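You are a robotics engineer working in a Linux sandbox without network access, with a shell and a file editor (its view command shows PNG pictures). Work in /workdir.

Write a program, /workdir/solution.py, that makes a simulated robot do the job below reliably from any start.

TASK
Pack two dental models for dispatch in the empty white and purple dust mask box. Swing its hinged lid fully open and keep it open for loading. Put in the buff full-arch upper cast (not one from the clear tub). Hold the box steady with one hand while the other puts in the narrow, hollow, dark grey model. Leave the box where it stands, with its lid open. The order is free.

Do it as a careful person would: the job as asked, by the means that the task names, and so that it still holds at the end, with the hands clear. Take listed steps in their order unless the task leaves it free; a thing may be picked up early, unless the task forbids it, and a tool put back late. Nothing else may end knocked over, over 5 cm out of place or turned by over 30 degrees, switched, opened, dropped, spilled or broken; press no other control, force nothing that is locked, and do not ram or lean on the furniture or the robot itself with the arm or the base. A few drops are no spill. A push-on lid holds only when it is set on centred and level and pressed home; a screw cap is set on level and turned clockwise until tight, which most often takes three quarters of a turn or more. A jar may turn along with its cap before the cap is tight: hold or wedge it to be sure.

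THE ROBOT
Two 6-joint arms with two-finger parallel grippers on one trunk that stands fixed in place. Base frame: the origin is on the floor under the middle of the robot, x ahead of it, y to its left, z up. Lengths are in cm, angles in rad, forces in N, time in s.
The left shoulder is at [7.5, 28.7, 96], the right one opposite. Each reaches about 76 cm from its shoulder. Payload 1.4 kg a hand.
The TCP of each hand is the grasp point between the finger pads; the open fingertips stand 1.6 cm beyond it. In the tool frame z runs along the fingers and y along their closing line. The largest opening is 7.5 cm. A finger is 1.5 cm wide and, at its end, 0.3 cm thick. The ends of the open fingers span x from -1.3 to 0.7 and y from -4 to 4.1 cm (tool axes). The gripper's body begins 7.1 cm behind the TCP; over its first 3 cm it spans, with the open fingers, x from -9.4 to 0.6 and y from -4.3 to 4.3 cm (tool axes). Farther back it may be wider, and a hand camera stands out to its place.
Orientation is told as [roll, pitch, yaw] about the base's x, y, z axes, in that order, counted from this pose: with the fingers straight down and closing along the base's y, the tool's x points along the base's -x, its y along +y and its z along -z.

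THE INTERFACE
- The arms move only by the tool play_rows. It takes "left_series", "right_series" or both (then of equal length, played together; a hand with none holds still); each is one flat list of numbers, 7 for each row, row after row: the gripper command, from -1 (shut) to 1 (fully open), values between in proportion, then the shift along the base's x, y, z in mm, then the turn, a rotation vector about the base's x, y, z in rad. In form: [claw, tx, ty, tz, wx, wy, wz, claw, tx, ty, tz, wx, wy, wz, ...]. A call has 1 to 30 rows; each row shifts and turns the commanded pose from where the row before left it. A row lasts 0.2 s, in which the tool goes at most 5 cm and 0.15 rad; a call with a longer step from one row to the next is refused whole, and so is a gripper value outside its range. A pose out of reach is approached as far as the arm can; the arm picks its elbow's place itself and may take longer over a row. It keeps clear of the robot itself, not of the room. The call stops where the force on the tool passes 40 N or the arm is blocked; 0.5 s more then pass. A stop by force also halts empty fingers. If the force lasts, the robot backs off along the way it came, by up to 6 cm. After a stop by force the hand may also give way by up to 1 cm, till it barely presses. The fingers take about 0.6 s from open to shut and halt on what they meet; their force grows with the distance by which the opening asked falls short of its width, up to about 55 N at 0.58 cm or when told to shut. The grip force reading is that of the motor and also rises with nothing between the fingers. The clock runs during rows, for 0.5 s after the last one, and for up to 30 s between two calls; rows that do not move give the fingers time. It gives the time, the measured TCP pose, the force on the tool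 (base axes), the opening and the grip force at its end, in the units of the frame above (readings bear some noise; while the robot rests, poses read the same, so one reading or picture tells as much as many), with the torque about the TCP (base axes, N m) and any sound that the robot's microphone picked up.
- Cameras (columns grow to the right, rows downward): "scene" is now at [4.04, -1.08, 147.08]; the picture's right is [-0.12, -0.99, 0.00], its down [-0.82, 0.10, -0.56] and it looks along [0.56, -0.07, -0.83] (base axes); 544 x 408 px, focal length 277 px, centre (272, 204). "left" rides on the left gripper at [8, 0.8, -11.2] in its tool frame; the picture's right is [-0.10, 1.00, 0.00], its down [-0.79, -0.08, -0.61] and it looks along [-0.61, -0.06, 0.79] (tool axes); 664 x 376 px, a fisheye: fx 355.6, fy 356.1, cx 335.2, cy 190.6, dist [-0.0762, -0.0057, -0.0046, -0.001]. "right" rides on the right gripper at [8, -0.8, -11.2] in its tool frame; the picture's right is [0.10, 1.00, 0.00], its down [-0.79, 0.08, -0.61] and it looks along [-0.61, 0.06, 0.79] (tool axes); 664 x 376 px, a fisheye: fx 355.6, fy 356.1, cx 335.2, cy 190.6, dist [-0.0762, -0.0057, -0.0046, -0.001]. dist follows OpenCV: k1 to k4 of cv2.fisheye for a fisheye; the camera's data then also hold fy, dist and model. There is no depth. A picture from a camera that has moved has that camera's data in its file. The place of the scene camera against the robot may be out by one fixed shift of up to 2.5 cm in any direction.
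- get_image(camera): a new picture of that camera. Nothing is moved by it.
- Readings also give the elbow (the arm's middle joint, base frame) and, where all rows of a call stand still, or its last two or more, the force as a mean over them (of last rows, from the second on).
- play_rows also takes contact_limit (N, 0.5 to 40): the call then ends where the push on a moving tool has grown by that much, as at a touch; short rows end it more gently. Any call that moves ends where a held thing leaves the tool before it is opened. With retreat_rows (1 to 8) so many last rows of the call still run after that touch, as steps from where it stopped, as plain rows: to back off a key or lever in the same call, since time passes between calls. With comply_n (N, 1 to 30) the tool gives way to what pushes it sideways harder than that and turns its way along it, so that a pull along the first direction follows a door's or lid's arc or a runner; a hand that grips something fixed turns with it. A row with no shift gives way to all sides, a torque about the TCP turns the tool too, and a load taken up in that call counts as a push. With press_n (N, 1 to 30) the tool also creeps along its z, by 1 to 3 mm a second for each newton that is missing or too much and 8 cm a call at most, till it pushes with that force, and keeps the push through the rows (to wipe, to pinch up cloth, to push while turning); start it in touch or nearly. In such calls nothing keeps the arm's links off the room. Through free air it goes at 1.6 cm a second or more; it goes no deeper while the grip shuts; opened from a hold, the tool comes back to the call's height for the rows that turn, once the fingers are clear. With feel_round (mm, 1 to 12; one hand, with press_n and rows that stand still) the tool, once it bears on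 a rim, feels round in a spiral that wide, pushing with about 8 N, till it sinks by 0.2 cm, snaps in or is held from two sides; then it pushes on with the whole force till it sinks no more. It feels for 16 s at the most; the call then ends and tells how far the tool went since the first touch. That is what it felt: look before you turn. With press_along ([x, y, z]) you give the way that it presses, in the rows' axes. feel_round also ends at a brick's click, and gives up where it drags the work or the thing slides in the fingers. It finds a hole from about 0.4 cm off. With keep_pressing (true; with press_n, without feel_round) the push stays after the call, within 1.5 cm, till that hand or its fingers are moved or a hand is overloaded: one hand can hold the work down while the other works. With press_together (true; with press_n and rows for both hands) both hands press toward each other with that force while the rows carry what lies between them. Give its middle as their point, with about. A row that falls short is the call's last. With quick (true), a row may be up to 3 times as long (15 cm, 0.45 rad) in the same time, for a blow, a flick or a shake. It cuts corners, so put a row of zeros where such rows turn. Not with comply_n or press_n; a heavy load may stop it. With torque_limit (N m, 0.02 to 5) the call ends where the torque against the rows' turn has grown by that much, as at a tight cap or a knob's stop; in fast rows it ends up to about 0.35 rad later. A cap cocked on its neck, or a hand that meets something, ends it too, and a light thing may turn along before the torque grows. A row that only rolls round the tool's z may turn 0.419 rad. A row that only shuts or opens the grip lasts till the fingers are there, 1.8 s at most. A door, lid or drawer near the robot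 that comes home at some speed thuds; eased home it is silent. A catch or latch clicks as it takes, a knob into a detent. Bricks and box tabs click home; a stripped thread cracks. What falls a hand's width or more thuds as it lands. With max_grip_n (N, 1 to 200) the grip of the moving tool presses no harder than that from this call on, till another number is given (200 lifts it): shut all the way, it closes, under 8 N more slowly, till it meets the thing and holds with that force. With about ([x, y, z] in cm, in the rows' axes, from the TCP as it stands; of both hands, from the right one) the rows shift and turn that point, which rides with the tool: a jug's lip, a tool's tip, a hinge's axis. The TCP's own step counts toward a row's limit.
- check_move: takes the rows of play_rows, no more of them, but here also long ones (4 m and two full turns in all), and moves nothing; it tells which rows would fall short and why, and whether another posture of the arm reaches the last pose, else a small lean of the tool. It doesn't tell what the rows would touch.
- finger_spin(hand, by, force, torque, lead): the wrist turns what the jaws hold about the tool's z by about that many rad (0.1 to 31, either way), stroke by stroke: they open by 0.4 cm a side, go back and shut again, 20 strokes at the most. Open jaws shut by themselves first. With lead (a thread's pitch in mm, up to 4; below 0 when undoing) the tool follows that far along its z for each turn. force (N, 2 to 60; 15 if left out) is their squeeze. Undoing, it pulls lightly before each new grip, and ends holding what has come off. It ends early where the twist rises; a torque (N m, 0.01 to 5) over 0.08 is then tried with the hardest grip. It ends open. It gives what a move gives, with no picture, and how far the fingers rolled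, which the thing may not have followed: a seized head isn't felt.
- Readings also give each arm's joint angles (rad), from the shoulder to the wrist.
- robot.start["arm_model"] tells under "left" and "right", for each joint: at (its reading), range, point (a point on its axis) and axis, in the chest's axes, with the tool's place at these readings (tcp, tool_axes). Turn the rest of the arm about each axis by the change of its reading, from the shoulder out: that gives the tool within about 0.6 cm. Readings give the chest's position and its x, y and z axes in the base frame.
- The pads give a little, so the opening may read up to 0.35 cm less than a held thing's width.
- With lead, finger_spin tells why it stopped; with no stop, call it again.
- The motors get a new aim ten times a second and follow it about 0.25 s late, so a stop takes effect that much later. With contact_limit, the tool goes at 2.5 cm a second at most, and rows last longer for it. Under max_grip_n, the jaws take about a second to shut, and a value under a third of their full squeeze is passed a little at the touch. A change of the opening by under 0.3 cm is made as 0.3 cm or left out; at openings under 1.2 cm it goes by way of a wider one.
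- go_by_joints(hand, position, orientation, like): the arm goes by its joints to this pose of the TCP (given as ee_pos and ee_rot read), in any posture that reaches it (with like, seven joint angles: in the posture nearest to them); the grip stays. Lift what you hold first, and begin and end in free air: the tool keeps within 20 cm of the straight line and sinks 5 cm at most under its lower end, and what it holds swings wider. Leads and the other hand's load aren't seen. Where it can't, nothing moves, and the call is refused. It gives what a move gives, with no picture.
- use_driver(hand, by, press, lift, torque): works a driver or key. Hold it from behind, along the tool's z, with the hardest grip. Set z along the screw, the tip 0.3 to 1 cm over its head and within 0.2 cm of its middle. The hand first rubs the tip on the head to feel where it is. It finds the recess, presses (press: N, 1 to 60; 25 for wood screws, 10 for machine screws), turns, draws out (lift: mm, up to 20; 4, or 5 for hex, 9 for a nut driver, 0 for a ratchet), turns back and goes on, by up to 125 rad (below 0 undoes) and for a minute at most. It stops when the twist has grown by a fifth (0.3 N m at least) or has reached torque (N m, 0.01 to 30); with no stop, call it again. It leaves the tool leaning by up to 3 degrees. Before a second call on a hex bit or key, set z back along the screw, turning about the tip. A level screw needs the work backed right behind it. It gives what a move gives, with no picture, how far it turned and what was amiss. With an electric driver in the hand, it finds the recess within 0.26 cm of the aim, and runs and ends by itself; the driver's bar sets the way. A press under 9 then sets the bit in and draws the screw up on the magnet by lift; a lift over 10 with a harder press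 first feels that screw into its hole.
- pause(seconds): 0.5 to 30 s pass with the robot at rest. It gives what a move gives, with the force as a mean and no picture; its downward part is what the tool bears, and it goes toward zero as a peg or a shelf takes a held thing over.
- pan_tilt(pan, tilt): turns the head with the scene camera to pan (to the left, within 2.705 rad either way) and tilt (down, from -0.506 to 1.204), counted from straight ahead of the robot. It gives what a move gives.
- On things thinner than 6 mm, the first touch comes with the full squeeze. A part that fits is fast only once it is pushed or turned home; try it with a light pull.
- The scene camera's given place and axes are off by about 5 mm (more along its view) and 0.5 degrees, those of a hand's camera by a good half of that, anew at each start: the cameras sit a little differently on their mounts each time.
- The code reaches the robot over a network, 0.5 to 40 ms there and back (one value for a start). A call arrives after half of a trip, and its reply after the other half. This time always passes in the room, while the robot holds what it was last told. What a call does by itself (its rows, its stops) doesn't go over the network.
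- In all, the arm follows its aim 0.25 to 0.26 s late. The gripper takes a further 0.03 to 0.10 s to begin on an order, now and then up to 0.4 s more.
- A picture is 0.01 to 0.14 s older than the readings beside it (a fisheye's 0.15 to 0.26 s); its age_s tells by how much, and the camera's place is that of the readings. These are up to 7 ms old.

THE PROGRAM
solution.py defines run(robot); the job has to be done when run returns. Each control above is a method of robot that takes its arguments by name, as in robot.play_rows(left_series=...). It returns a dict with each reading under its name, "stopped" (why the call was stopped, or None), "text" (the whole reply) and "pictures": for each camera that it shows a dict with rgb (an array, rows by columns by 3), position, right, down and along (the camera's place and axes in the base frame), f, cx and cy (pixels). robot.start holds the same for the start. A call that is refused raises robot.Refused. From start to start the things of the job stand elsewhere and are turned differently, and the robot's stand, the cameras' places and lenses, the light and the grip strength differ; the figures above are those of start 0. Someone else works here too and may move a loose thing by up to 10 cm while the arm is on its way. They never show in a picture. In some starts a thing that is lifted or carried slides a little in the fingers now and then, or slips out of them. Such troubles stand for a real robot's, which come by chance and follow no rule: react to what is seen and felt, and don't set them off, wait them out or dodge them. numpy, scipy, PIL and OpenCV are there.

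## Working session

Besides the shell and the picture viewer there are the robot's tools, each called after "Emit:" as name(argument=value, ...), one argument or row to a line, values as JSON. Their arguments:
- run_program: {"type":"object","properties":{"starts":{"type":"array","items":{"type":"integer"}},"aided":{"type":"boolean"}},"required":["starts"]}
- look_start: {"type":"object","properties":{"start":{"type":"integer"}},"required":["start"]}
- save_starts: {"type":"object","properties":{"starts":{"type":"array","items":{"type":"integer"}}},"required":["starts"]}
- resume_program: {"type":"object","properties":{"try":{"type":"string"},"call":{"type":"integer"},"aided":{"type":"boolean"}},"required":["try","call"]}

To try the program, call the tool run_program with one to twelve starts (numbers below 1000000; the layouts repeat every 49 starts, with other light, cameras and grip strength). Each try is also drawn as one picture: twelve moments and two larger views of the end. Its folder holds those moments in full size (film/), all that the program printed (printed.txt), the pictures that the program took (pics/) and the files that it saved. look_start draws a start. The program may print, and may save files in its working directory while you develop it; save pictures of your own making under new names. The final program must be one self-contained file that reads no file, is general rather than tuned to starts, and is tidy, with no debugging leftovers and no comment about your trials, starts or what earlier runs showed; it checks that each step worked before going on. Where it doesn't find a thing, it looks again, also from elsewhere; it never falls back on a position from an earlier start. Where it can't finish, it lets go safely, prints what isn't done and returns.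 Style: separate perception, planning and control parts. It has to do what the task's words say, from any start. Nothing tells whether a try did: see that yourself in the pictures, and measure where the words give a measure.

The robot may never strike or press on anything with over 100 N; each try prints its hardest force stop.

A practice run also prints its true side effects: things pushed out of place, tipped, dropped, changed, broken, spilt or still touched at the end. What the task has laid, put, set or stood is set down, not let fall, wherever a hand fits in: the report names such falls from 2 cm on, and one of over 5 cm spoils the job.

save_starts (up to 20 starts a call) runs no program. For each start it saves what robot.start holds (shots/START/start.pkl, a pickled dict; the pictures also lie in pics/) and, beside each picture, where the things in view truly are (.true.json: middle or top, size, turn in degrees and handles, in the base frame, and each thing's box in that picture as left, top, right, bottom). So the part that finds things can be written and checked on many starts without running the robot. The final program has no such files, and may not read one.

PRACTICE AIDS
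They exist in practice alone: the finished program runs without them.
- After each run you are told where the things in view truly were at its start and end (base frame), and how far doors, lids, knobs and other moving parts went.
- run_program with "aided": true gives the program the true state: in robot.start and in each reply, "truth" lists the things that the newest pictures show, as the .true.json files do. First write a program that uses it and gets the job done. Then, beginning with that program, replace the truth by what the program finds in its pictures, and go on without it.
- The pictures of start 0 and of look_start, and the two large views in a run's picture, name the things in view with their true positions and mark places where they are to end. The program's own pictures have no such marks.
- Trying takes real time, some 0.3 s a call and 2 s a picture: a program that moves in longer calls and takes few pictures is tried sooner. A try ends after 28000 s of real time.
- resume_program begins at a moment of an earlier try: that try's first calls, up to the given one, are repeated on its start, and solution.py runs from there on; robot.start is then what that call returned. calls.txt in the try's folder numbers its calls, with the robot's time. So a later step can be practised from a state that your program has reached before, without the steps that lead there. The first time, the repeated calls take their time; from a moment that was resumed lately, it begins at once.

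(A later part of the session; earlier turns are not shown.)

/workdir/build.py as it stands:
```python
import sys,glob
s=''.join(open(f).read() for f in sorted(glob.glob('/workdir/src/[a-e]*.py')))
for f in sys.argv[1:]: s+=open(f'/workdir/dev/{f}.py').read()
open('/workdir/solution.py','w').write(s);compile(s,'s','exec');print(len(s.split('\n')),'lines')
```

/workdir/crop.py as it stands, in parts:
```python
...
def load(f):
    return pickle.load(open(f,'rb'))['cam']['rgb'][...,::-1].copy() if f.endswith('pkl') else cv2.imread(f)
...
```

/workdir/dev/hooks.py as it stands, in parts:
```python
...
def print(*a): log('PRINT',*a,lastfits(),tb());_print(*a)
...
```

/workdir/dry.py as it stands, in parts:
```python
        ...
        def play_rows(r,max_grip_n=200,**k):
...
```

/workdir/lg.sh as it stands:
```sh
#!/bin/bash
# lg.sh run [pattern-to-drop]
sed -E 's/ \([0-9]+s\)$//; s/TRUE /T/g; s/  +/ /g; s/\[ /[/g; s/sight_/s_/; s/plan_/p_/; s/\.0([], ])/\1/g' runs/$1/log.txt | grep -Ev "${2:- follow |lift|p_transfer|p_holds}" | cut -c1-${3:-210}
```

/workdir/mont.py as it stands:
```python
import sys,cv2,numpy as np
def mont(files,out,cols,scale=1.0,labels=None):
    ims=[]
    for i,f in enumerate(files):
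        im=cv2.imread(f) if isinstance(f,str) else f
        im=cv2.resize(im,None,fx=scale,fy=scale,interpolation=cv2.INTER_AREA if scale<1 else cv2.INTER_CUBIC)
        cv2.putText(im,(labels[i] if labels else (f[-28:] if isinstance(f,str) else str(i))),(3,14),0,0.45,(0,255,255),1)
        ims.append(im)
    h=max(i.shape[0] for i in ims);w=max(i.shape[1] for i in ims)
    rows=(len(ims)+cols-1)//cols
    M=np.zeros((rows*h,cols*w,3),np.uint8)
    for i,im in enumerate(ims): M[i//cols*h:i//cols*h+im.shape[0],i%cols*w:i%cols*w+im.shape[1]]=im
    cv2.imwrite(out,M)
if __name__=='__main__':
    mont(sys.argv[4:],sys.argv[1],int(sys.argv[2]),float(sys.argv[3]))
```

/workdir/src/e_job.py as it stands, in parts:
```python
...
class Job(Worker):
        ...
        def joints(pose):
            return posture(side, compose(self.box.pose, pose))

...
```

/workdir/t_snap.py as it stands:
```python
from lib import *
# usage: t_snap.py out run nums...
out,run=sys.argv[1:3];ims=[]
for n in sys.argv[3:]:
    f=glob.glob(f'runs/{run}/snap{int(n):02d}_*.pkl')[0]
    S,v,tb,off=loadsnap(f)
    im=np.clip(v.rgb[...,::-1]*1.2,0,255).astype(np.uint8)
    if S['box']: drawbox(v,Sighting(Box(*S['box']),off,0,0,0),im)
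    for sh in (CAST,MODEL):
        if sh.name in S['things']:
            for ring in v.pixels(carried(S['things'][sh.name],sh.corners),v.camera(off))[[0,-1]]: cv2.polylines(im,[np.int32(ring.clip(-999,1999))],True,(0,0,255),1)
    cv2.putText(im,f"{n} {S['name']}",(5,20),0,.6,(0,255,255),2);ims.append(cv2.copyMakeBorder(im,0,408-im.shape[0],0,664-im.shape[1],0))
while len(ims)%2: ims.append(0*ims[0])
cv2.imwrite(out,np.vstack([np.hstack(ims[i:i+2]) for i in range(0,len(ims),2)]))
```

Emit:
resume_program(
  try="019_start17",
  call=65,
  aided=true,
)

```text
start 17: the program ran to its end; ended at 234 s after 29 calls; force stops 0; side effects: upper cast is still touched; picture: runs/020_start17/film.png
truly, at the start (base frame, cm): dust mask box lid middle [61.5, 0.2, 80.9], turned to -0.0 degrees (shut 0.0, open 110.0); buff upper cast middle [45.1, -9.2, 75.4], turned 40.0 degrees; dust mask box middle [61.5, 0.2, 77.4], turned 39.0 degrees; hollow printed model middle [41.4, 13.5, 75.4], turned 75.0 degrees; small base former middle [54.2, 28.7, 75.6], turned -90.0 degrees; white cast scrap middle [59.2, 35.6, 76.7], turned -66.0 degrees
truly, at the end (base frame, cm): dust mask box lid middle [57.7, 5.3, 85.1], turned to 110.0 degrees (shut 0.0, open 110.0); buff upper cast middle [45.0, -9.1, 81.5], turned 41.0 degrees; dust mask box middle [61.6, 0.4, 77.4], turned 38.0 degrees; hollow printed model middle [41.4, 13.5, 75.4], turned 75.0 degrees; pumice jar lid middle [79.0, -1.0, 81.1], turned -90.0 degrees; pumice jar middle [79.0, -1.0, 77.7], turned -90.0 degrees; fine bur middle [42.0, 61.5, 75.0], turned 54.0 degrees; small base former middle [54.2, 28.7, 75.6], turned -90.0 degrees; handpiece middle [48.4, 54.8, 75.3], turned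 53.0 degrees; collet ring middle [48.8, 54.4, 75.3], turned to 0.0 degrees (shut 0.0, open 60.0); microfibre cloth middle [55.2, -52.2, 74.3], its own corners [[42.8, -41.5, 74.3], [44.2, -63.8, 74.4], [66.9, -62.5, 74.3], [65.4, -40.2, 74.4]], 100% lying open
truly, parts that move: dust mask box lid turns from 0 (shut) to 110 (open) degrees: -0 at the start, -0 to 110 on the way, 110 at the end; collet ring turns from 0 (shut) to 60 (open) degrees: 0 at the start, 0 to 0 on the way, 0 at the end
s 202.6 [44.4 -8.8 76.7] 5.39 26.5 ([45.2, -9.0, 75.4], 41.0, 0) None
up 203.4 [44.2 -8.9 76.8] 5.39 26.6 ([45.0, -9.1, 75.4], 41.0, 0) None
up 204.1 [43.7 -9.1 76.9] 5.39 26.3 ([44.5, -9.3, 75.5], 41.0, 2) None
up 204.9 [43.7 -9.1 77.7] 5.39 26.7 ([44.5, -9.4, 76.3], 41.0, 2) None
up 205.6 [43.8 -9.1 78.5] 5.39 26.3 ([44.6, -9.3, 77.1], 41.0, 2) None
up 206.3 [43.9 -9.  79.2] 5.39 26.7 ([44.6, -9.3, 77.9], 41.0, 2) None
up 207.1 [43.8 -9.1 80.1] 5.39 25.8 ([44.6, -9.3, 78.7], 41.0, 2) None
up 207.8 [43.9 -9.  81. ] 5.39 26.6 ([44.6, -9.3, 79.6], 41.0, 2) None
up 208.6 [43.9 -9.  81.7] 5.39 26.4 ([44.7, -9.3, 80.3], 41.0, 2) None
up 209.3 [43.9 -9.  82.6] 5.39 26.3 ([44.7, -9.3, 81.3], 41.0, 2) None
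still 210.4 [43.9 -9.  82.6] 5.39 26.8 ([44.7, -9.3, 81.3], 41.0, 2) None
still 211.6 [43.9 -9.  82.6] 5.39 26.2 ([44.7, -9.3, 81.3], 41.0, 2) None
still 212.7 [43.9 -9.  82.6] 5.39 26.4 ([44.7, -9.3, 81.3], 41.0, 2) None
still 213.9 [43.9 -9.  82.6] 5.39 26.6 ([44.7, -9.3, 81.3], 41.0, 2) None
still 215.0 [43.9 -9.  82.6] 5.39 26.3 ([44.7, -9.3, 81.3], 41.0, 2) None
still 216.1 [43.9 -9.  82.6] 5.39 26.2 ([44.7, -9.3, 81.3], 41.0, 2) None
still 217.3 [43.9 -9.  82.6] 5.39 27.0 ([44.7, -9.3, 81.3], 41.0, 2) None
still 218.4 [43.9 -9.  82.6] 5.39 26.1 ([44.7, -9.3, 81.3], 41.0, 2) None
still 219.6 [43.9 -9.  82.6] 5.39 26.1 ([44.7, -9.3, 81.3], 41.0, 2) None
still 220.7 [43.9 -9.  82.6] 5.39 26.8 ([44.7, -9.3, 81.3], 41.0, 2) None
side 222.1 [44.2 -5.  83.6] 5.39 26.4 ([45.1, -5.4, 82.3], 41.0, 0) None
side 223.4 [44.1 -8.9 83. ] 5.39 26.1 ([44.8, -9.0, 81.6], 41.0, 1) None
side 224.7 [44.2 -4.9 83.6] 5.39 26.9 ([45.1, -5.3, 82.2], 41.0, 0) None
side 226.1 [44.2 -8.9 83. ] 5.39 26.5 ([44.9, -9.1, 81.6], 41.0, 1) None
side 227.4 [44.2 -5.  83.5] 5.39 25.9 ([45.1, -5.4, 82.2], 41.0, 0) None
side 228.7 [44.1 -8.9 82.9] 5.39 26.1 ([44.9, -9.1, 81.5], 41.0, 1) None
side 230.1 [44.2 -5.  83.6] 5.39 26.4 ([45.1, -5.4, 82.2], 41.0, 0) None
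side 231.4 [44.1 -8.9 82.9] 5.39 26.4 ([44.9, -9.1, 81.5], 41.0, 1) None
side 232.8 [44.3 -5.  83.5] 5.39 26.4 ([45.2, -5.4, 82.2], 41.0, 0) None
side 234.1 [44.2 -8.9 82.9] 5.39 26.1 ([45.0, -9.1, 81.5], 41.0, 1) None
```

```bash
cd /workdir && cat > solution.py <<'E'
import numpy as np
def run(robot):
    def show(o,tag):
        T={t['name']:t for t in o.get('truth') or []}
        c=T.get('buff upper cast')
        print(tag,o['time'],np.round(o['right_ee_pos'],1),o['right_finger_gap'],o['right_grasp_force'],c and (c['centre'],c['yaw'],c['tilt']),o['stopped'] and o['stopped'][:50])
    show(robot.start,'s')
    for k in range(9):
        show(robot.play_rows(right_series=[-1,0,0,8,0,0,0]),'up')
    for k in range(2):
        show(robot.play_rows(right_series=[-1,0,0,0,0,0,0]*3),'still')
    for k in range(4):
        show(robot.play_rows(right_series=[-1,0,0,20,0,0,0]),'up')
E
```

```text
(no output)
```

Emit:
resume_program(
  try="019_start17",
  call=111,
  aided=true,
)

```text
start 17: the program ran to its end; ended at 379 s after 15 calls; force stops 0; side effects: none; picture: runs/021_start17/film.png
truly, at the start (base frame, cm): dust mask box lid middle [61.5, 0.2, 80.9], turned to -0.0 degrees (shut 0.0, open 110.0); buff upper cast middle [45.1, -9.2, 75.4], turned 40.0 degrees; dust mask box middle [61.5, 0.2, 77.4], turned 39.0 degrees; hollow printed model middle [41.4, 13.5, 75.4], turned 75.0 degrees; small base former middle [54.2, 28.7, 75.6], turned -90.0 degrees; white cast scrap middle [59.2, 35.6, 76.7], turned -66.0 degrees
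truly, at the end (base frame, cm): dust mask box lid middle [53.8, 7.8, 85.1], turned to 110.0 degrees (shut 0.0, open 110.0); buff upper cast middle [52.1, -8.6, 75.3], turned -83.0 degrees; dust mask box middle [58.1, 3.2, 77.4], turned 43.0 degrees; hollow printed model middle [41.4, 13.5, 75.4], turned 75.0 degrees; pumice jar lid middle [79.0, -1.0, 81.1], turned -90.0 degrees; pumice jar middle [79.0, -1.0, 77.7], turned -90.0 degrees; small base former middle [54.2, 28.7, 75.6], turned -90.0 degrees; yellow cast scrap middle [64.5, 32.4, 77.8], turned -130.0 degrees; yellow upper cast middle [63.5, 33.3, 75.7], turned 33.0 degrees; yellow cast scrap middle [62.8, 34.5, 77.4], turned -121.0 degrees; white cast scrap middle [59.2, 35.6, 76.7], turned -66.0 degrees; separator bottle cap middle [88.5, 15.0, 86.6], turned -90.0 degrees; blue impression tray middle [65.1, 37.1, 78.2], turned 139.0 degrees; separator bottle middle [88.5, 15.0, 80.5], turned -90.0 degrees; clear tub middle [65.4, 36.5, 77.4], turned -148.0 degrees; green putty bite block middle [61.7, 38.2, 75.4], turned -147.0 degrees
truly, parts that move: dust mask box lid turns from 0 (shut) to 110 (open) degrees: -0 at the start, -0 to 110 on the way, 110 at the end; collet ring turns from 0 (shut) to 60 (open) degrees: 0 at the start, 0 to 0 on the way, 0 at the end
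s 366.5 [55.6  1.5 81.8] 0.0 41.6 ([52.2, -8.5, 75.3], -85.0, 176) None
up 367.2 [55.6  1.5 81.9] 0.0 41.7 ([52.2, -8.5, 75.3], -85.0, 176) None
up 368.0 [55.5  1.6 81.9] 0.0 41.7 ([52.2, -8.5, 75.3], -85.0, 176) None
up 368.8 [54.8  1.5 81.6] 0.0 41.7 ([52.2, -8.5, 75.3], -85.0, 176) None
up 369.6 [54.3  1.4 81.4] 0.0 41.9 ([52.1, -8.5, 75.3], -84.0, 176) None
up 370.3 [54.   1.3 81.3] 0.0 41.3 ([52.1, -8.6, 75.3], -83.0, 176) None
up 371.1 [53.6  1.1 81.5] 0.0 41.7 ([52.1, -8.6, 75.3], -83.0, 176) None
up 371.8 [53.6  1.2 82.5] 0.0 41.4 ([52.1, -8.6, 75.3], -83.0, 176) None
up 372.5 [53.6  1.2 83.2] 0.0 41.1 ([52.1, -8.6, 75.3], -83.0, 176) None
up 373.3 [53.4  1.3 83.8] 0.0 41.2 ([52.1, -8.6, 75.3], -83.0, 176) None
still 374.4 [53.4  1.3 83.8] 0.0 41.5 ([52.1, -8.6, 75.3], -83.0, 176) None
still 375.6 [53.4  1.3 83.8] 0.0 41.6 ([52.1, -8.6, 75.3], -83.0, 176) None
up 376.3 [53.5  1.4 86. ] 0.0 41.3 ([52.1, -8.6, 75.3], -83.0, 176) None
up 377.0 [53.2  1.3 87.5] 0.0 41.3 ([52.1, -8.6, 75.3], -83.0, 176) None
up 377.8 [53.2  1.4 89.5] 0.0 41.5 ([52.1, -8.6, 75.3], -83.0, 176) None
up 378.5 [53.2  1.4 91.4] 0.0 41.8 ([52.1, -8.6, 75.3], -83.0, 176) None
```

```bash
cd /workdir && python build.py && wc -l solution.py && ./lg.sh 019_start11 " follow |lift|p_holds|p_transfer|s_thing #.. . False" 190 | tail -n +9 | head -70
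```

```text
2174 lines
2173 solution.py
[40] s_box #10 l box 67 9 81 lid 7 T[66.9, 8.8] 81 t0 lid 4.6 [0.2 -0.5 0.7 -1. 1.2 2.8] d[0.07 0.11 0.07] <280 0.93 l7> <39 0.88 l9>
[43] s_box #11 r box 67 9 81 lid 5 T[66.9, 8.8] 81 t0 lid 4.6 [0.2 0.7 -1.3 1.4 1.3 1.7] d[0.07 -0.06 -0.1 ] <167 0.74 l5>
[54] bear_on -1.8 l [0.43 0.95 0.24] r [-0.02 -0.96 -0.41]
[55] NOTE ['heard: thud'] None
[57] p_path r cost 1.5
[60] survey #12 box 66.3 9.2 80 lid 21 T[66.1, 9.1] 80 t0 lid 21.8 <287 0.95 l18> <281 0.95 l27> b[46.4 -14.4 75.3] 120 up1 d[49. 22.8 75.3] 173 up1 | T[46.1, -14.1, 75.4] 113 t0 T[48.7, 22.
[60] p_stroke r 1.39 ->117
[62] s_box #13 r box 66.3 9.2 80 lid 22 T[66.1, 9.1] 80 t0 lid 21.8 [0.1 0.7 -1.4 1.6 1.5 2.1] d[0.09 -0.1 0.08] <310 0.92 l22>
[69] survey #14 box 65.7 9.3 78 lid 110 T[65.7, 9.2] 77 t0 lid 110 <286 0.86 l108> <281 0.85 l109> b[46.1 -14.3 75.3] 122 up1 d[48.9 22.5 75.3] 172 up1 | T[46.1, -14.1, 75.4] 113 t0 T[48.7, 
[69] p_roles dark model l 7.8 pinch 4.2
[69] p_roles buff cast r 8.2 
[72] s_thing #15 r True [46.4 -14.1 75.3] 117 up1 T[46.1, -14.1, 75.4] 113 t0
[74] s_closely #16 r True [46.1 -14.6 75. ] 116 up1 T[46.1, -14.1, 75.4] 113 t0
[79] descend r [0.1 0.1 -0. ] [-0.1 0. 0.1] [0.3 -0.1 0.2] [-0.1 -0. -0.1] [-0.1 0.2 -0.1]
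[81] set_gap r gap 5.42 F 24.7
[82] shots 17 18 T[46.1, -14.1, 75.4] 114 t0 T[48.7, 22.6, 75.4] 172 t0
[85] s_box #19 r box 65.7 9.3 77 lid 110 T[65.7, 9.2] 77 t0 lid 110 [0.1 1. -1.8 1.8 1.3 2.3] d[-0.01 -0.03 -0.08] <120 0.91 l111>
[91] descend r [0.2 -0.1 0.2] [-0.1 0.1 -0.4] [-0.1 0.1 0.1] [-0.1 -0.2 -0.1] [-0. 0. 0.1] [0.4 -0. 0.8]
[94] s_in_box #20 r False T[66.2, 7.6, 75.8] 126 t0 T[65.9, 9] 78 t0 lid 109.9 <91 0.94 l109>
[96] s_in_box #21 r False T[66.2, 7.6, 75.8] 126 t0 T[65.9, 9] 78 t0 lid 109.9 <274 0.73 l111>
[99] survey #22 box 65.9 9.2 78 lid 108 T[65.9, 9] 78 t0 lid 109.9 <283 0.85 l109> <282 0.85 l110> d[49. 22.7 75.3] 171 up1 | T[66.2, 7.6, 75.8] 126 t0 T[48.7, 22.6, 75.4] 172 t0
[99] p_stroke l 0.00 ->117
[101] s_box #23 l box 65.9 9.2 78 lid 110 T[65.9, 9] 78 t0 lid 109.9 [0.3 -0.8 0.7 -0.8 1.2 2.7] d[-0.01 -0.07 0.19] <209 0.84 l110>
[109] survey #24 box 65.5 9.3 80 lid 110 T[65.6, 9.2] 80 t0 lid 110 <290 0.87 l109> <282 0.87 l108> d[48.8 22.9 75.3] 175 up1 | T[65.9, 7.8, 75.8] 128 t0 T[48.7, 22.6, 75.4] 172 t0
[112] s_in_box #25 l False T[65.9, 7.8, 75.8] 128 t0 T[65.6, 9.2] 80 t0 lid 110 <197 0.85 l109>
[117] s_in_box #26 r False T[65.9, 7.8, 75.8] 128 t0 T[65.6, 9.2] 80 t0 lid 110 <220 0.79 l111>
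[142] survey #36 box 65.5 9.3 80 lid 110 T[65.6, 9.2] 80 t0 lid 110 <286 0.86 l110> <281 0.86 l109> d[48.9 23. 75.3] 175 up1 | T[65.9, 7.8, 75.8] 128 t0 T[48.7, 22.6, 75.4] 172 t0
[142] p_roles dark model l 7.1 pinch 3.9
[145] s_thing #37 l True [48.7 22.9 75.3] 171 up1 T[48.7, 22.6, 75.4] 172 t0
[148] s_closely #38 l True [49. 23.1 75.5] 170 up1 T[48.7, 22.6, 75.4] 172 t0
[153] descend l [0.4 -0.1 0.4] [-0.4 0.2 -0.4] [0. 0. 0.1] [0. 0. 0.1] [-0.1 -0.1 -0. ]
[155] set_gap l gap 2.84 F 17.7
[156] shots 39 40 T[65.9, 7.8, 75.8] 128 t0 T[48.9, 22.6, 75.5] 174 t0
[160] s_box #41 r box 65.5 9.3 80 lid 110 T[65.6, 9.2] 80 t0 lid 110 [0.1 0.9 -1.5 1.2 1.3 2.1] d[0.22 -0.07 0.03] <85 0.93 l111>
[162] descend r [-0.3 -0.3 -1.3] [0.2 0.2 1.1]
[162] PRINT Setback: something is in the way of the right hand T[65.6, 9.2] 80 t0 lid 110.0
[171] survey #42 box 65.5 9.3 80 lid 110 T[65.6, 9.2] 80 t0 lid 110 <284 0.86 l110> <281 0.86 l109> d[49.1 22.6 75.3] 171 up1 | T[65.9, 7.8, 75.8] 128 t0 T[48.9, 22.6, 75.4] 174 t0
[171] p_roles dark model l 7.4 pinch 4.5
[174] s_thing #43 l True [48.7 22.9 75.3] 173 up1 T[48.9, 22.6, 75.4] 174 t0
[177] s_closely #44 l True [49.1 23.1 75.4] 173 up1 T[48.9, 22.6, 75.4] 174 t0
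[182] descend l [-0.1 -0.1 0. ] [0.4 -0.1 0.3] [-0.2 0.1 -0.1] [-0.1 0.1 -0.2] [0.2 -0. 0.2]
[184] set_gap l gap 2.91 F 17.9
[185] shots 45 46 T[65.9, 7.8, 75.8] 128 t0 T[48.8, 22.7, 75.4] 172 t0
[187] s_box #47 r box 65.5 9.3 80 lid 110 T[65.6, 9.2] 80 t0 lid 110 [0.1 0.8 -1.4 1.5 1.2 2. ] d[0.12 -0.13 0.06] <101 0.76 l109>
[191] descend r [0.1 -0. -0.2] [-0.1 -0. 0.3] [-0.1 -0. -0.2] [0.1 0.2 0.2]
[193] set_gap r gap 0.27 F 9.8
[194] shots 48 49 T[65.9, 7.8, 75.8] 128 t0 T[48.8, 22.7, 75.5] 173 t0
[195] steady T[65.2, 9.8] 84 t6 lid 110.0
[199] s_box #51 l box 65.9 9.2 79 lid 110 T[65.3, 9.8] 84 t6 lid 110 [0.1 -1.3 1.7 -1.6 0.9 2.5] d[0.04 0.03 0.22] <149 0.78 l108> <52 0.38 l110>
[202] descend l [-0.2 0. -0.5] [0.1 0.1 -1. ] [-0.1 -0.2 1.2]
[202] PRINT Setback: something is in the way of the left hand T[65.3, 9.8] 84 t6 lid 110.0
[214] survey #52 box 65.3 9.9 84 lid 110 T[65.4, 10] 84 t0 lid 110 <275 0.84 l110> <267 0.83 l109> d[48.5 22.7 75.3] 170 up1 | T[65.9, 7.8, 75.8] 128 t0 T[48.4, 22.7, 75.4] 173 t0
[214] p_roles dark model l 6.4 pinch 4.0
[217] s_thing #53 l True [48.2 23.1 75.3] 172 up1 T[48.4, 22.7, 75.4] 173 t0
[220] s_closely #54 l True [48.6 23.2 75.3] 172 up1 T[48.4, 22.7, 75.4] 173 t0
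[225] descend l [0. -0. 0.1] [0. -0.1 -0. ] [0.1 0.2 0.2] [-0.2 0. -0.2] [0.1 -0.1 0. ]
[227] set_gap l gap 2.98 F 18.7
[228] shots 55 56 T[65.9, 7.8, 75.8] 128 t0 T[48.3, 22.8, 75.4] 172 t0
[230] s_box #57 r box 65.3 9.9 84 lid 110 T[65.4, 10] 84 t0 lid 110 [0.1 0.8 -1.4 1.5 1.6 2.5] d[0.13 -0.22 0.03] <94 0.85 l111>
[234] descend r [-0.1 0.1 0.1] [0.1 -0.1 0. ] [-0. -0.2 -0.3] [-0.1 -0. 0. ]
[236] set_gap r gap 0.27 F 9.2
[237] shots 58 59 T[65.9, 7.8, 75.8] 128 t0 T[48.3, 22.8, 75.5] 172 t0
[238] steady T[64.7, 9.7] 89 t4 lid 110.0
[242] s_box #61 l box 65.3 9.9 85 lid 110 T[64.7, 9.7] 89 t4 lid 110 [0.1 -1.3 1.7 -1.6 0.9 2.5] d[0.05 0.03 0.21] <159 0.77 l109> <71 0.40 l110>
[248] descend l [-0.1 -0.1 -0.1] [-0.1 0. 0.3] [0.2 0. 0.6] [-0. 0.1 -0.2] [0.2 -0.3 0.4] [0.2 -0. 0.4]
[251] s_in_box #62 l False T[65.1, 15.5, 76.4] 122 t116 T[64.6, 9.6] 89 t3 lid 110 <63 0.44 l110>
[255] s_in_box #63 l False T[65.1, 15.5, 75.7] 119 t119 T[64.6, 9.7] 89 t0 lid 110 <143 0.60 l109>
[259] survey #64 box 64.6 9.9 89 lid 110 T[64.6, 9.7] 89 t0 lid 110 <270 0.88 l110> <264 0.89 l109> | T[63.4, 8.6, 75.8] 168 t0 T[65.1, 15.5, 75.7] 119 t119
[261] s_in_box #65 l False T[65.1, 15.5, 75.7] 119 t119 T[64.6, 9.7] 89 t0 lid 110 <143 0.82 l108>
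[265] s_in_box #66 r False T[65.1, 15.5, 75.7] 119 t119 T[64.6, 9.7] 89 t0 lid 110 <166 0.78 l110>
```

```bash
cd /workdir && ./lg.sh 019_start19 " follow |lift|p_holds|p_transfer|s_thing #.. . False|survey" 170 | tail -n +12 | head -70
```

```text
[58] s_box #12 r box 64.1 -5.2 121 lid 15 T[63.8, -5] 121 t0 lid 15.1 [-0.4 -0.5 0.9 -1. -0.9 -1.8] d[-0.06 0.09 -0.01] <150 0.81 l15>
[69] bear_on -1.8 l [-0.37 1. -0.47] r [0.51 -1.36 -0.12]
[74] p_stroke l 0.15 ->117
[76] s_box #14 l box 63.3 -5.5 122 lid 31 T[63, -5.4] 122 t0 lid 31.3 [0.2 -1.3 1.8 -2.4 0.5 0.9] d[0.11 0.35 0.19] <236 0.93 l31>
[84] p_stroke r 0.00 ->117
[86] s_box #16 r box 62.9 -5.6 123 lid 110 T[62.7, -5.5] 124 t0 lid 110 [-0.3 -0.7 0.7 -0.8 -0.9 -1.6] d[-0.02 0.2 0.29] <294 0.89 l109>
[94] p_roles dark model l 6.4 press 5.4
[94] p_roles buff cast r 5.6 
[97] s_thing #18 r True [47.3 -26.5 75.3] -150 up1 T[47.3, -26.5, 75.4] -153 t0
[100] s_closely #19 r True [45.9 -22. 75.5] -150 up1 T[44.6, -19.8, 75.4] -169 t0
[105] descend r [0.3 0.1 0.1] [-0. -0. 0.1] [-0.1 -0.1 -0.3] [0.2 0.1 0.2] [-0. 0. 0.]
[107] set_gap r gap 3.69 F 25.5
[108] shots 20 21 T[44.7, -19.7, 75.4] -167 t1 T[52.2, 11.8, 75.4] -169 t0
[108] PRINT Setback: the fingers did not shut well on the buff cast T[62.7, -5.5] 124 t0 lid 110.0
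[113] p_roles dark model l 4.9 pinch 3.8
[113] p_roles buff cast r 5.1 
[115] s_thing #23 r True [44.3 -19.9 75.3] -167 up1 T[44.7, -19.7, 75.4] -167 t0
[118] s_closely #24 r True [45.1 -20. 75.6] -167 up1 T[44.7, -19.7, 75.4] -167 t0
[123] descend r [0. -0. 0.1] [0.1 0.2 0.1] [-0.1 -0.1 -0.1] [0. -0.1 -0. ] [0.1 0. 0.1]
[125] set_gap r gap 5.49 F 28.1
[126] shots 25 26 T[44.7, -19.8, 75.4] -167 t0 T[52.2, 11.8, 75.4] -169 t0
[129] s_box #27 r box 62.9 -5.6 123 lid 110 T[62.7, -5.5] 124 t0 lid 110 [-0.1 -0.4 0.8 -0.9 -0.8 -1.7] d[-0.15 0.29 -0.07] <164 0.85 l109>
[135] descend r [-0.1 0.1 -0.2] [0.1 -0.1 0.4] [-0. -0. -0.2] [-0.3 -0.1 -0.4] [0.2 0.2 0.4] [0.1 0.1 -0. ]
[138] s_in_box #28 r False T[64.5, -5.4, 75.8] 148 t0 T[62.8, -5.4] 124 t0 lid 110 <159 0.83 l109>
[140] s_in_box #29 r False T[64.5, -5.4, 75.8] 148 t0 T[62.8, -5.4] 124 t0 lid 110 <193 0.93 l110>
[146] s_in_box #31 l False T[64.5, -5.4, 75.8] 148 t0 T[62.8, -5.4] 124 t0 lid 110 <314 0.84 l110>
[151] s_in_box #32 r False T[64.5, -5.4, 75.8] 148 t0 T[62.8, -5.4] 124 t0 lid 110 <167 0.90 l109>
[175] p_roles dark model l 7.3 press 6.3
[178] s_thing #43 l True [51.5 11.6 75.3] -170 up1 T[52.2, 11.8, 75.4] -169 t0
[181] s_closely #44 l True [52.8 12.2 75.4] -170 up1 T[52.2, 11.8, 75.4] -169 t0
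[186] descend l [-0. 0.2 0.2] [-0.4 0.1 -0.5] [-0.3 0.2 -0.3] [0.1 -0. -0.3] [-0.2 -0. -0.3]
[188] set_gap l gap 2.85 F 17.8
[189] shots 45 46 T[64.5, -5.4, 75.8] 148 t0 T[52.7, 11.6, 76.3] -169 t4
[192] s_box #47 r box 63 -5.5 123 lid 110 T[62.8, -5.4] 124 t0 lid 110 [0.2 -0.5 1.5 -1.1 -0.8 -1.8] d[-0.34 0.62 -0.44] <66 0.93 l110>
[195] descend r [0.2 0.1 0.7] [0.1 0.1 0. ] [0.1 -0. 0.1]
[200] bear_on -0.9 r [0.05 0.12 0.76]
[200] steady T[62.9, -5.4] 124 t0 lid 110.0
[203] s_box #48 l box 63.2 -5.7 123 lid 110 T[62.9, -5.4] 124 t0 lid 110 [0.5 -1. 1.9 -2.4 0.6 1. ] d[0.01 0.05 -0.17] <92 0.64 l109>
[206] descend l [0.2 -0.2 -0.2] [-0.5 0.5 -1.1] [0.4 -0.2 1. ]
[206] PRINT Setback: something is in the way of the left hand T[62.9, -5.4] 124 t0 lid 110.0
[217] p_roles dark model l 6.8 press 5.7
[220] s_thing #50 l True [51.5 11.6 75.3] -170 up1 T[52.2, 11.7, 75.4] -168 t0
[223] s_closely #51 l True [52.9 12. 75.4] -170 up1 T[52.2, 11.7, 75.4] -168 t0
[228] descend l [-0.1 -0. 0. ] [-0.4 0.2 -0.6] [-0.2 0.1 -0. ] [-0.2 0.1 -0.3] [0.2 -0. 0.4]
[230] set_gap l gap 2.91 F 17.8
[231] shots 52 53 T[64.7, -5.4, 75.8] 149 t0 T[52.5, 11.7, 75.7] -169 t4
[233] s_box #54 r box 63.2 -5.5 124 lid 110 T[63, -5.4] 124 t0 lid 110 [-0.5 -1. 1.5 -1.2 -0.9 -1.5] d[0.04 -0.16 0.2 ] <42 0.80 l109>
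[236] descend r [0.1 -0. 0.4] [0.4 0.2 0.5] [0.3 0.1 1. ]
[236] PRINT Setback: something is in the way of the right hand T[63, -5.4] 124 t0 lid 110.0
[244] p_roles dark model l 6.9 press 5.8
[247] s_thing #56 l True [51.7 11.6 75.3] -174 up1 T[52.4, 11.7, 75.4] -172 t0
[251] s_closely #57 l True [53. 12. 75.3] -175 up1 T[52.4, 11.7, 75.4] -172 t0
[256] descend l [-0.1 0.1 0.1] [-0.1 0.1 -0.2] [-0.3 0. -0.3] [-0.1 0. 0.2] [-0.4 0.3 -0.1]
[258] set_gap l gap 3.01 F 18.0
[259] shots 58 59 T[64.7, -5.4, 75.8] 149 t0 T[52.5, 11.7, 75.4] -172 t0
[261] s_box #60 r box 63.2 -5.5 124 lid 110 T[63, -5.4] 124 t0 lid 110 [-0.3 -0.9 1.5 -1.2 -0.8 -1.3] d[-0.08 0.11 0.01] <43 0.85 l109>
[264] descend r [0.2 0.1 0.7] [-0.2 -0. -0.7] [0.2 0. 0.3]
[266] bear_on 0 r [0.28 -0.05 0.61]
[266] steady T[63.1, -5.4] 125 t0 lid 110.0
[270] s_box #62 l box 63.4 -5.6 124 lid 110 T[63.1, -5.4] 125 t0 lid 110 [0.5 -1.1 1.9 -2.4 0.6 1.2] d[0.01 0.01 -0.03] <187 0.75 l110> <91 0.57 l110>
[276] descend l [-0.3 0.3 -0.8] [0. 0. -0.3] [0.1 0.2 -0.5] [-0. 0.2 -0. ] [0.4 -0.1 0.4] [-0.1 -0.1 0.2]
[279] s_in_box #63 l True [61.2 -1.9 75.4] -158 up0.8 T[59.6, -2.8, 75.8] -171 t0 T[63.1, -5.4] 125 t0 lid 110 <127 0.79 l110>
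[283] s_in_box #64 l True [61.2 -1.9 75.4] -158 up0.8 T[59.6, -2.8, 75.8] -171 t0 T[63.1, -5.4] 125 t0 lid 110 <123 0.75 l110>
[287] PRINT Not done: put in the buff cast T[63.1, -5.4] 125 t0 lid 110.0
[287] END 851.5
```

```bash
cd /workdir && cat > solution.py <<'E'
import numpy as np
def run(robot):
    def show(o,tag):
        T={t['name']:t for t in o.get('truth') or []}
        c=T.get('buff upper cast');p=np.array(o['right_ee_pos'])
        print(tag,o['time'],p.round(0),o['right_finger_gap'],round(o['right_grasp_force']),c and ((np.array(c['centre'])-p).round(1),c['yaw'],c['tilt']),o['stopped'] and o['stopped'][:50])
        return o['stopped']
    for k in range(6):
        if show(robot.play_rows(right_series=[-1,0,0,8,0,0,0]*3),'up'): return
    for k in range(8):
        if show(robot.play_rows(right_series=[-1,2,-8,0,0,0,0]*3),'side'): return
    for k in range(3):
        if show(robot.play_rows(right_series=[-1,0,25*(-1)**k,0,0,0,0]*6),'fast'): return
E
```

```text
(no output)
```

Emit:
resume_program(
  try="019_start17",
  call=65,
  aided=true,
)

```text
start 17: the program ran to its end; ended at 210 s after 6 calls; force stops 0; side effects: none; picture: runs/022_start17/film.png
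truly, at the start (base frame, cm): dust mask box lid middle [61.5, 0.2, 80.9], turned to -0.0 degrees (shut 0.0, open 110.0); buff upper cast middle [45.1, -9.2, 75.4], turned 40.0 degrees; dust mask box middle [61.5, 0.2, 77.4], turned 39.0 degrees; hollow printed model middle [41.4, 13.5, 75.4], turned 75.0 degrees; small base former middle [54.2, 28.7, 75.6], turned -90.0 degrees; white cast scrap middle [59.2, 35.6, 76.7], turned -66.0 degrees
truly, at the end (base frame, cm): dust mask box lid middle [57.7, 5.3, 85.1], turned to 110.0 degrees (shut 0.0, open 110.0); buff upper cast middle [44.0, -10.1, 75.4], turned 15.0 degrees; dust mask box middle [61.6, 0.4, 77.4], turned 38.0 degrees; hollow printed model middle [41.4, 13.5, 75.4], turned 75.0 degrees; pumice jar lid middle [79.0, -1.0, 81.1], turned -90.0 degrees; pumice jar middle [79.0, -1.0, 77.7], turned -90.0 degrees; small base former middle [54.2, 28.7, 75.6], turned -90.0 degrees; handpiece middle [48.4, 54.8, 75.3], turned 53.0 degrees; collet ring middle [48.8, 54.4, 75.3], turned to 0.0 degrees (shut 0.0, open 60.0)
truly, parts that move: dust mask box lid turns from 0 (shut) to 110 (open) degrees: -0 at the start, -0 to 110 on the way, 110 at the end; collet ring turns from 0 (shut) to 60 (open) degrees: 0 at the start, 0 to 0 on the way, 0 at the end
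up 203.8 [44. -9. 78.] 5.39 26 (array([ 0.8, -0.2, -1.4]), 41.0, 2) None
up 204.9 [44. -9. 80.] 5.39 26 (array([ 0.8, -0.3, -1.3]), 41.0, 2) None
up 206.1 [44. -9. 82.] 5.39 27 (array([ 0.7, -0.2, -1.4]), 41.0, 2) None
up 207.2 [44. -9. 85.] 5.39 27 (array([ 0.7, -0.3, -1.3]), 41.0, 2) None
up 208.3 [44. -9. 87.] 5.39 26 (array([ 0.7, -0.1, -1.4]), 41.0, 2) None
up 209.9 [44. -9. 90.] 4.02 0 (array([ -0.2,  -1.1, -14.6]), 15.0, 0) stopped in row 3 (right hand): the held thing left
```

```bash
cd /workdir && cat > solution.py <<'E'
import numpy as np
def run(robot):
    def show(o,tag):
        T={t['name']:t for t in o.get('truth') or []}
        c=T.get('buff upper cast');p=np.array(o['right_ee_pos'])
        print(tag,o['time'],p.round(1),o['right_finger_gap'],round(o['right_grasp_force']),c and ((np.array(c['centre'])-p).round(1),c['yaw'],c['tilt']),o['stopped'] and o['stopped'][:50])
        return o['stopped']
    show(robot.play_rows(right_series=[1,0,0,0,0,0,0]*2,max_grip_n=200),'open')
    for k in range(4): show(robot.play_rows(right_series=[1,0,0,-3,0,0,0]),'down')
    show(robot.play_rows(right_series=[-1,0,0,0,0,0,0]*3,max_grip_n=45),'shut')
    for k in range(8):
        if show(robot.play_rows(right_series=[-1,0,0,8,0,0,0]*3),'up'): return
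    for k in range(8):
        if show(robot.play_rows(right_series=[-1,2,-8,0,0,0,0]*4),'side'): return
E
grep -n "grips\|class Shape" -A0 src/a_geom.py; sed -n '/^class Shape/,/^MODEL/p' src/a_geom.py | cut -c1-170 | head -90
```

```text
276:class Shape:
--
283:    def __init__(self, name, levels, outlines, grips, gap):
--
290:        self.grips = np.array(grips, float) - [0, 0, self.MIDDLE]
--
323:    grips=[[(-2.7, -0.9, 1.3), (2.5, 0.3, 1.3)], [(-2.3, -1.55, 1.3), (2.1, 1.0, 1.3)],
--
333:    grips=[[(-1.45, 0.4, 1.5), (1.05, 0.7, 1.5)], [(-1.3, 2.5, 1.5), (1.15, 2.45, 1.5)],
class Shape:
    """A dental model as outlines stacked on one another, with the pairs of places where it can be gripped.

    Its frame lies in its middle, with z up as it usually stands.
    """
    MIDDLE = 1.3

    def __init__(self, name, levels, outlines, grips, gap):
        self.name, self.gap = name, gap
        outlines = np.array(outlines, float)
        heights = np.broadcast_to(np.array(levels)[:, None, None], outlines.shape[:2] + (1,))
        self.corners = np.concatenate([outlines, heights - self.MIDDLE], -1)
        halves = (self.corners + np.roll(self.corners, 1, axis=1)) / 2
        self.skin = np.concatenate([self.corners, halves]).reshape(-1, 3)
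        self.grips = np.array(grips, float) - [0, 0, self.MIDDLE]
        self.field = self._field()
        self.rests = self._rests()

    def _field(self, step=0.2, reach=7.0):
        count = int(2 * reach / step) + 1
        solid = np.zeros((count,) * 3, np.uint8)
        levels = self.corners[:, 0, 2]
        for layer, z in zip(solid, np.linspace(-reach, reach, count)):
            if levels[0] - step / 2 <= z <= levels[-1] + step / 2:
                ring = np.apply_along_axis(lambda values: np.interp(z, levels, values), 0, self.corners[..., :2])
                cv2.fillPoly(layer, [np.round((ring + reach) / step).astype(np.int32)], 1)
        return Field(solid.T > 0, [-reach] * 3, step)

    def _rests(self):
        """The ways it can lie on a level top, as poses over that top; the usual one comes first."""
        faces = ConvexHull(self.skin).equations
        downs = []
        for face in faces[np.argsort(-faces[:, 3])]:
            if (-face[3] * faces[:, :3] @ face[:3] + faces[:, 3]).max() < 0.03:
                if all(face[:3] @ down < 0.9 for down in downs + [-UP]):
                    downs.append(face[:3])
        turns = [Rotation.align_vectors([-UP], [down])[0].as_matrix() for down in [-UP] + downs]
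        return [(-UP * (self.skin @ turn[2]).min(), turn) for turn in turns]


CAST = Shape("buff cast", (0, 1.5, 2.7), [
    [(-1.0, 2.9), (0.7, 2.4), (1.7, 1.6), (2.6, 0.1), (3.0, -1.8), (2.75, -3.0), (2.2, -2.8),
     (1.4, -1.6), (0.2, -1.7), (-1.0, -2.4), (-1.8, -2.1), (-2.8, -0.8), (-2.6, 0.6), (-2.0, 1.8)],
    [(-0.6, 2.2), (0.7, 2.1), (1.7, 1.55), (2.5, 0.2), (3.1, -1.4), (3.0, -2.85), (2.2, -2.9),
     (1.5, -1.7), (0.1, -1.4), (-1.1, -2.0), (-2.0, -1.9), (-2.6, -1.3), (-2.3, 0.2), (-1.6, 1.6)],
    [(-0.4, 1.5), (0.4, 1.2), (1.4, 0.7), (2.15, 0.0), (2.7, -1.6), (3.1, -2.9), (2.65, -3.0),
     (2.2, -1.1), (0.4, 0.0), (-1.2, -1.1), (-1.8, -1.5), (-2.0, -1.4), (-1.6, 0.1), (-1.0, 1.2)]],
    grips=[[(-2.7, -0.9, 1.3), (2.5, 0.3, 1.3)], [(-2.3, -1.55, 1.3), (2.1, 1.0, 1.3)],
           [(-1.8, -2.1, 1.3), (1.6, 1.65, 1.3)], [(0.0, 0.6, 0.0), (0.0, 0.6, 2.7)]], gap=FULL_GAP)

MODEL = Shape("dark model", (0, 1.2, 2.85), [
```

Emit:
resume_program(
  try="019_start17",
  call=65,
  aided=true,
)

```text
start 17: the program ran to its end; ended at 229 s after 22 calls; force stops 0; side effects: upper cast is still touched; picture: runs/023_start17/film.png
truly, at the start (base frame, cm): dust mask box lid middle [61.5, 0.2, 80.9], turned to -0.0 degrees (shut 0.0, open 110.0); buff upper cast middle [45.1, -9.2, 75.4], turned 40.0 degrees; dust mask box middle [61.5, 0.2, 77.4], turned 39.0 degrees; hollow printed model middle [41.4, 13.5, 75.4], turned 75.0 degrees; small base former middle [54.2, 28.7, 75.6], turned -90.0 degrees; white cast scrap middle [59.2, 35.6, 76.7], turned -66.0 degrees
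truly, at the end (base frame, cm): dust mask box lid middle [57.7, 5.3, 85.1], turned to 110.0 degrees (shut 0.0, open 110.0); buff upper cast middle [51.0, -33.7, 93.8], turned 41.0 degrees; dust mask box middle [61.6, 0.4, 77.4], turned 38.0 degrees; hollow printed model middle [41.4, 13.5, 75.4], turned 75.0 degrees; microfibre cloth middle [55.2, -52.2, 74.3], its own corners [[42.8, -41.5, 74.3], [44.2, -63.8, 74.4], [66.9, -62.5, 74.3], [65.4, -40.2, 74.4]], 100% lying open; bench brush middle [78.0, -45.0, 77.9], turned -80.0 degrees; handpiece middle [48.4, 54.8, 75.3], turned 53.0 degrees; collet ring middle [48.8, 54.4, 75.3], turned to 0.0 degrees (shut 0.0, open 60.0)
truly, parts that move: dust mask box lid turns from 0 (shut) to 110 (open) degrees: -0 at the start, -0 to 110 on the way, 110 at the end; collet ring turns from 0 (shut) to 60 (open) degrees: 0 at the start, 0 to 0 on the way, 0 at the end
open 203.8 [44.3 -8.8 76.7] 7.49 0 (array([ 0.9, -0.2, -1.3]), 41.0, 0) None
down 204.5 [44.4 -8.7 76.4] 7.49 0 (array([ 0.8, -0.3, -1. ]), 41.0, 0) None
down 205.3 [44.5 -8.7 76.2] 7.49 0 (array([ 0.7, -0.3, -0.8]), 41.0, 0) None
down 206.0 [44.4 -8.7 75.9] 7.49 0 (array([ 0.8, -0.3, -0.5]), 41.0, 0) None
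down 206.7 [44.4 -8.7 75.9] 7.49 0 (array([ 0.8, -0.3, -0.5]), 41.0, 0) None
shut 208.7 [44.4 -8.8 75.9] 5.46 44 (array([ 0.8, -0.3, -0.5]), 41.0, 0) None
up 209.8 [43.6 -9.2 76.4] 5.46 43 (array([ 0.6, -0.3, -0.6]), 41.0, 2) None
up 211.0 [43.8 -9.1 78.9] 5.46 43 (array([ 0.8, -0.3, -0.6]), 41.0, 2) None
up 212.1 [43.9 -9.1 81.3] 5.46 42 (array([ 0.7, -0.2, -0.6]), 41.0, 2) None
up 213.2 [43.9 -9.2 83.7] 5.46 43 (array([ 0.7, -0.2, -0.6]), 41.0, 2) None
up 214.4 [44.  -9.1 86.1] 5.46 42 (array([ 0.7, -0.2, -0.6]), 41.0, 2) None
up 215.5 [44.1 -9.  88.5] 5.46 42 (array([ 0.7, -0.3, -0.6]), 41.0, 2) None
up 216.7 [44.2 -9.  90.9] 5.38 39 (array([ 0.6, -0.2, -0.7]), 41.0, 6) None
up 217.8 [44.2 -9.1 93.4] 5.38 39 (array([ 0.7, -0.1, -0.7]), 41.0, 6) None
side 219.1 [ 45.1 -12.1  93.7] 5.38 39 (array([ 0.6,  0.1, -0.7]), 41.0, 6) None
side 220.5 [ 45.8 -15.4  93.8] 5.38 40 (array([ 0.6,  0.2, -0.6]), 41.0, 6) None
side 221.8 [ 46.6 -18.4  93.8] 5.38 39 (array([ 0.5,  0.2, -0.6]), 41.0, 6) None
side 223.2 [ 47.2 -21.6  93.7] 5.38 39 (array([ 0.5,  0.2, -0.5]), 41.0, 6) None
side 224.5 [ 48.2 -24.9  94.3] 5.38 39 (array([ 0.5,  0.4, -0.4]), 41.0, 5) None
side 225.8 [ 49.1 -28.   94.3] 5.38 40 (array([ 0.4,  0.4, -0.5]), 41.0, 4) None
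side 227.2 [ 49.9 -31.2  94.4] 5.38 39 (array([ 0.4,  0.6, -0.5]), 41.0, 4) None
side 228.5 [ 50.6 -34.4  94.4] 5.38 40 (array([ 0.4,  0.7, -0.5]), 41.0, 4) None
```

```bash
cd /workdir && python build.py hooks >/dev/null
cat > t_jl.py <<'E'
from lib import *
run=sys.argv[1];rs=[tuple(map(int,a.split('-'))) for a in sys.argv[2:]]
J=pickle.load(open(f'runs/{run}/joints.pkl','rb'));D=np.degrees
np.set_printoptions(precision=2,suppress=True,linewidth=200,sign=' ',floatmode='fixed')
last={}
for c,h,q0,aim,q1,hd,sag,n in J:
    if any(a<=c<=b for a,b in rs):
        print(c,h[0],'dAim',D(aim-last.get(h,aim)),'dq',D(q1-q0),'aim-q',D(aim-q1),'hd',hd.astype(int),'sag',D(sag)[1:4])
    last[h]=aim
E
python t_jl.py 019_start17 216-219 241-244; echo; python t_jl.py 019_start11 159-162 198-202; python t_jl.py 019_start19 202-206
```

```text
216 r dAim [ 65.56  64.62 -24.68 -64.02 -48.86  19.53] dq [ 63.31  60.50 -17.48 -70.99 -47.61  22.46] aim-q [ 0.46  2.69  1.40  2.14  1.32 -1.46] hd [ 1  1 -1 -1 -1  1] sag [-0.16  0.24 -0.24]
218 r dAim [ 0.25  3.22  2.82 -0.15  1.51 -2.28] dq [ 0.29  2.46  3.09  0.34  0.92 -2.58] aim-q [ 0.43  3.44  1.13  1.65  1.91 -1.16] hd [ 1  1  1  1  1 -1] sag [ 1.54  1.52  1.54]
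219 r dAim [-0.02  1.60 -0.87 -2.69  0.11  1.01] dq [ 0.00  1.60 -0.17 -2.35  0.00  0.80] aim-q [ 0.41  3.44  0.43  1.31  2.02 -0.96] hd [ 1  1 -1 -1  1  1] sag [ 1.59  0.78  1.32]
241 r dAim [  66.89   56.67   -0.33 -101.51  -37.90   37.07] dq [  64.97   52.48    6.19 -106.57  -35.41   38.04] aim-q [ 0.32  2.94  1.98  0.56  0.35  0.05] hd [ 1  1  1 -1 -1  1] sag [-0.04  0.08 -0.08]
243 r dAim [ 0.09  3.70  1.49 -1.61  0.85 -0.75] dq [ 0.11  3.32  2.18 -2.29  0.17 -0.11] aim-q [ 0.29  3.32  1.29  1.23  1.03 -0.59] hd [ 1  1  1 -1  1 -1] sag [ 1.51  1.49  0.68]
244 r dAim [-0.02  2.13 -1.20 -1.39  0.17 -0.22] dq [ 0.00  2.01 -0.17 -1.20  0.11 -0.23] aim-q [ 0.27  3.44  0.27  1.05  1.08 -0.58] hd [ 1  1 -1 -1  1 -1] sag [ 1.57  0.92  1.33]

159 r dAim [ 82.41  82.30 -64.91 -50.73  22.59  27.60] dq [ 82.33  81.36 -64.69 -50.88  22.23  27.90] aim-q [ 0.22  0.86 -0.28  0.04  0.27  0.13] hd [ 1  1 -1 -1  1  1] sag [ 0.01  0.00 -0.01]
161 r dAim [ 0.27  0.65  1.15 -0.44  0.19  0.15] dq [ 0.17  0.63  2.81 -1.60  0.06  0.00] aim-q [ 0.32  0.87 -1.94  1.20  0.40  0.28] hd [ 1  1  1 -1  1  1] sag [ 0.02  0.01  0.25]
162 r dAim [ 0.13  1.07 -1.83 -0.32  0.15  0.18] dq [ 0.23  0.57 -2.69  0.17  0.34  0.29] aim-q [ 0.22  1.36 -1.07  0.71  0.21  0.17] hd [ 1  1 -1 -1  1  1] sag [ 0.04 -1.63  1.35]
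200 l dAim [ 0.61  4.38 -6.43  2.70 -0.49 -0.90] dq [ 0.29  3.55 -3.90  0.92 -0.40 -0.29] aim-q [-0.01  1.04 -1.66  1.02 -0.75 -0.74] hd [ 1  1 -1  1 -1 -1] sag [-0.47  0.97 -0.45]
201 l dAim [ 0.46  0.80  0.09 -1.90  0.69  0.59] dq [ 0.34  2.92 -2.29 -0.52  0.17 -0.11] aim-q [ 0.11 -1.08  0.72 -0.36 -0.24 -0.04] hd [ 1  1 -1 -1  1  1] sag [ 0.25 -1.31  0.77]
202 l dAim [ 0.76 -2.67  4.84 -3.90  0.43  0.88] dq [ 0.86 -1.78  2.46 -1.66  0.11  0.80] aim-q [ 0.00 -1.98  3.10 -2.60  0.08  0.04] hd [ 1 -1  1 -1  1  1] sag [-1.51  0.89 -0.12]
202 l dAim [  3.93  -8.55  11.52 -39.02 -12.28  23.69] dq [  3.90  -6.93   9.11 -37.18 -12.20  23.72] aim-q [ 0.11 -0.04 -1.26  0.26 -0.32 -0.05] hd [ 1 -1  1 -1 -1  1] sag [ 0.32 -0.58  0.58]
204 l dAim [ 0.04  4.10 -3.74 -0.08 -0.15 -0.57] dq [ 0.11  3.44 -4.41 -0.11 -0.11 -0.29] aim-q [ 0.04  0.62 -0.59  0.29 -0.36 -0.33] hd [ 1  1 -1 -1 -1 -1] sag [ 0.67 -1.41  0.43]
205 l dAim [-0.46  0.11  2.54 -1.71 -0.08  0.05] dq [-0.29  0.29  3.21 -1.32  0.00 -0.11] aim-q [-0.14  0.45 -1.26 -0.10 -0.44 -0.17] hd [-1  1  1 -1 -1 -1] sag [-0.16 -0.28  0.48]
206 l dAim [ 0.05  1.36 -1.10 -2.48 -0.13  0.08] dq [ 0.06  0.52 -0.69 -2.98 -0.11  0.00] aim-q [-0.15  1.29 -1.67  0.40 -0.45 -0.09] hd [-1  1 -1 -1 -1 -1] sag [-0.31 -1.44  0.11]
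```

```bash
cd /workdir && export OMP_NUM_THREADS=1 OPENBLAS_NUM_THREADS=1 && python t_snap.py v/b.png 019_start17 34 54 && python t_snap.py v/a.png 019_start11 21 25 26 63 && python - <<'E'
import cv2,numpy as np
cv2.imwrite('v/b.png',np.vstack([cv2.imread('v/b.png'),cv2.imread('v/a.png')]))
E
```

```text
(no output)
```

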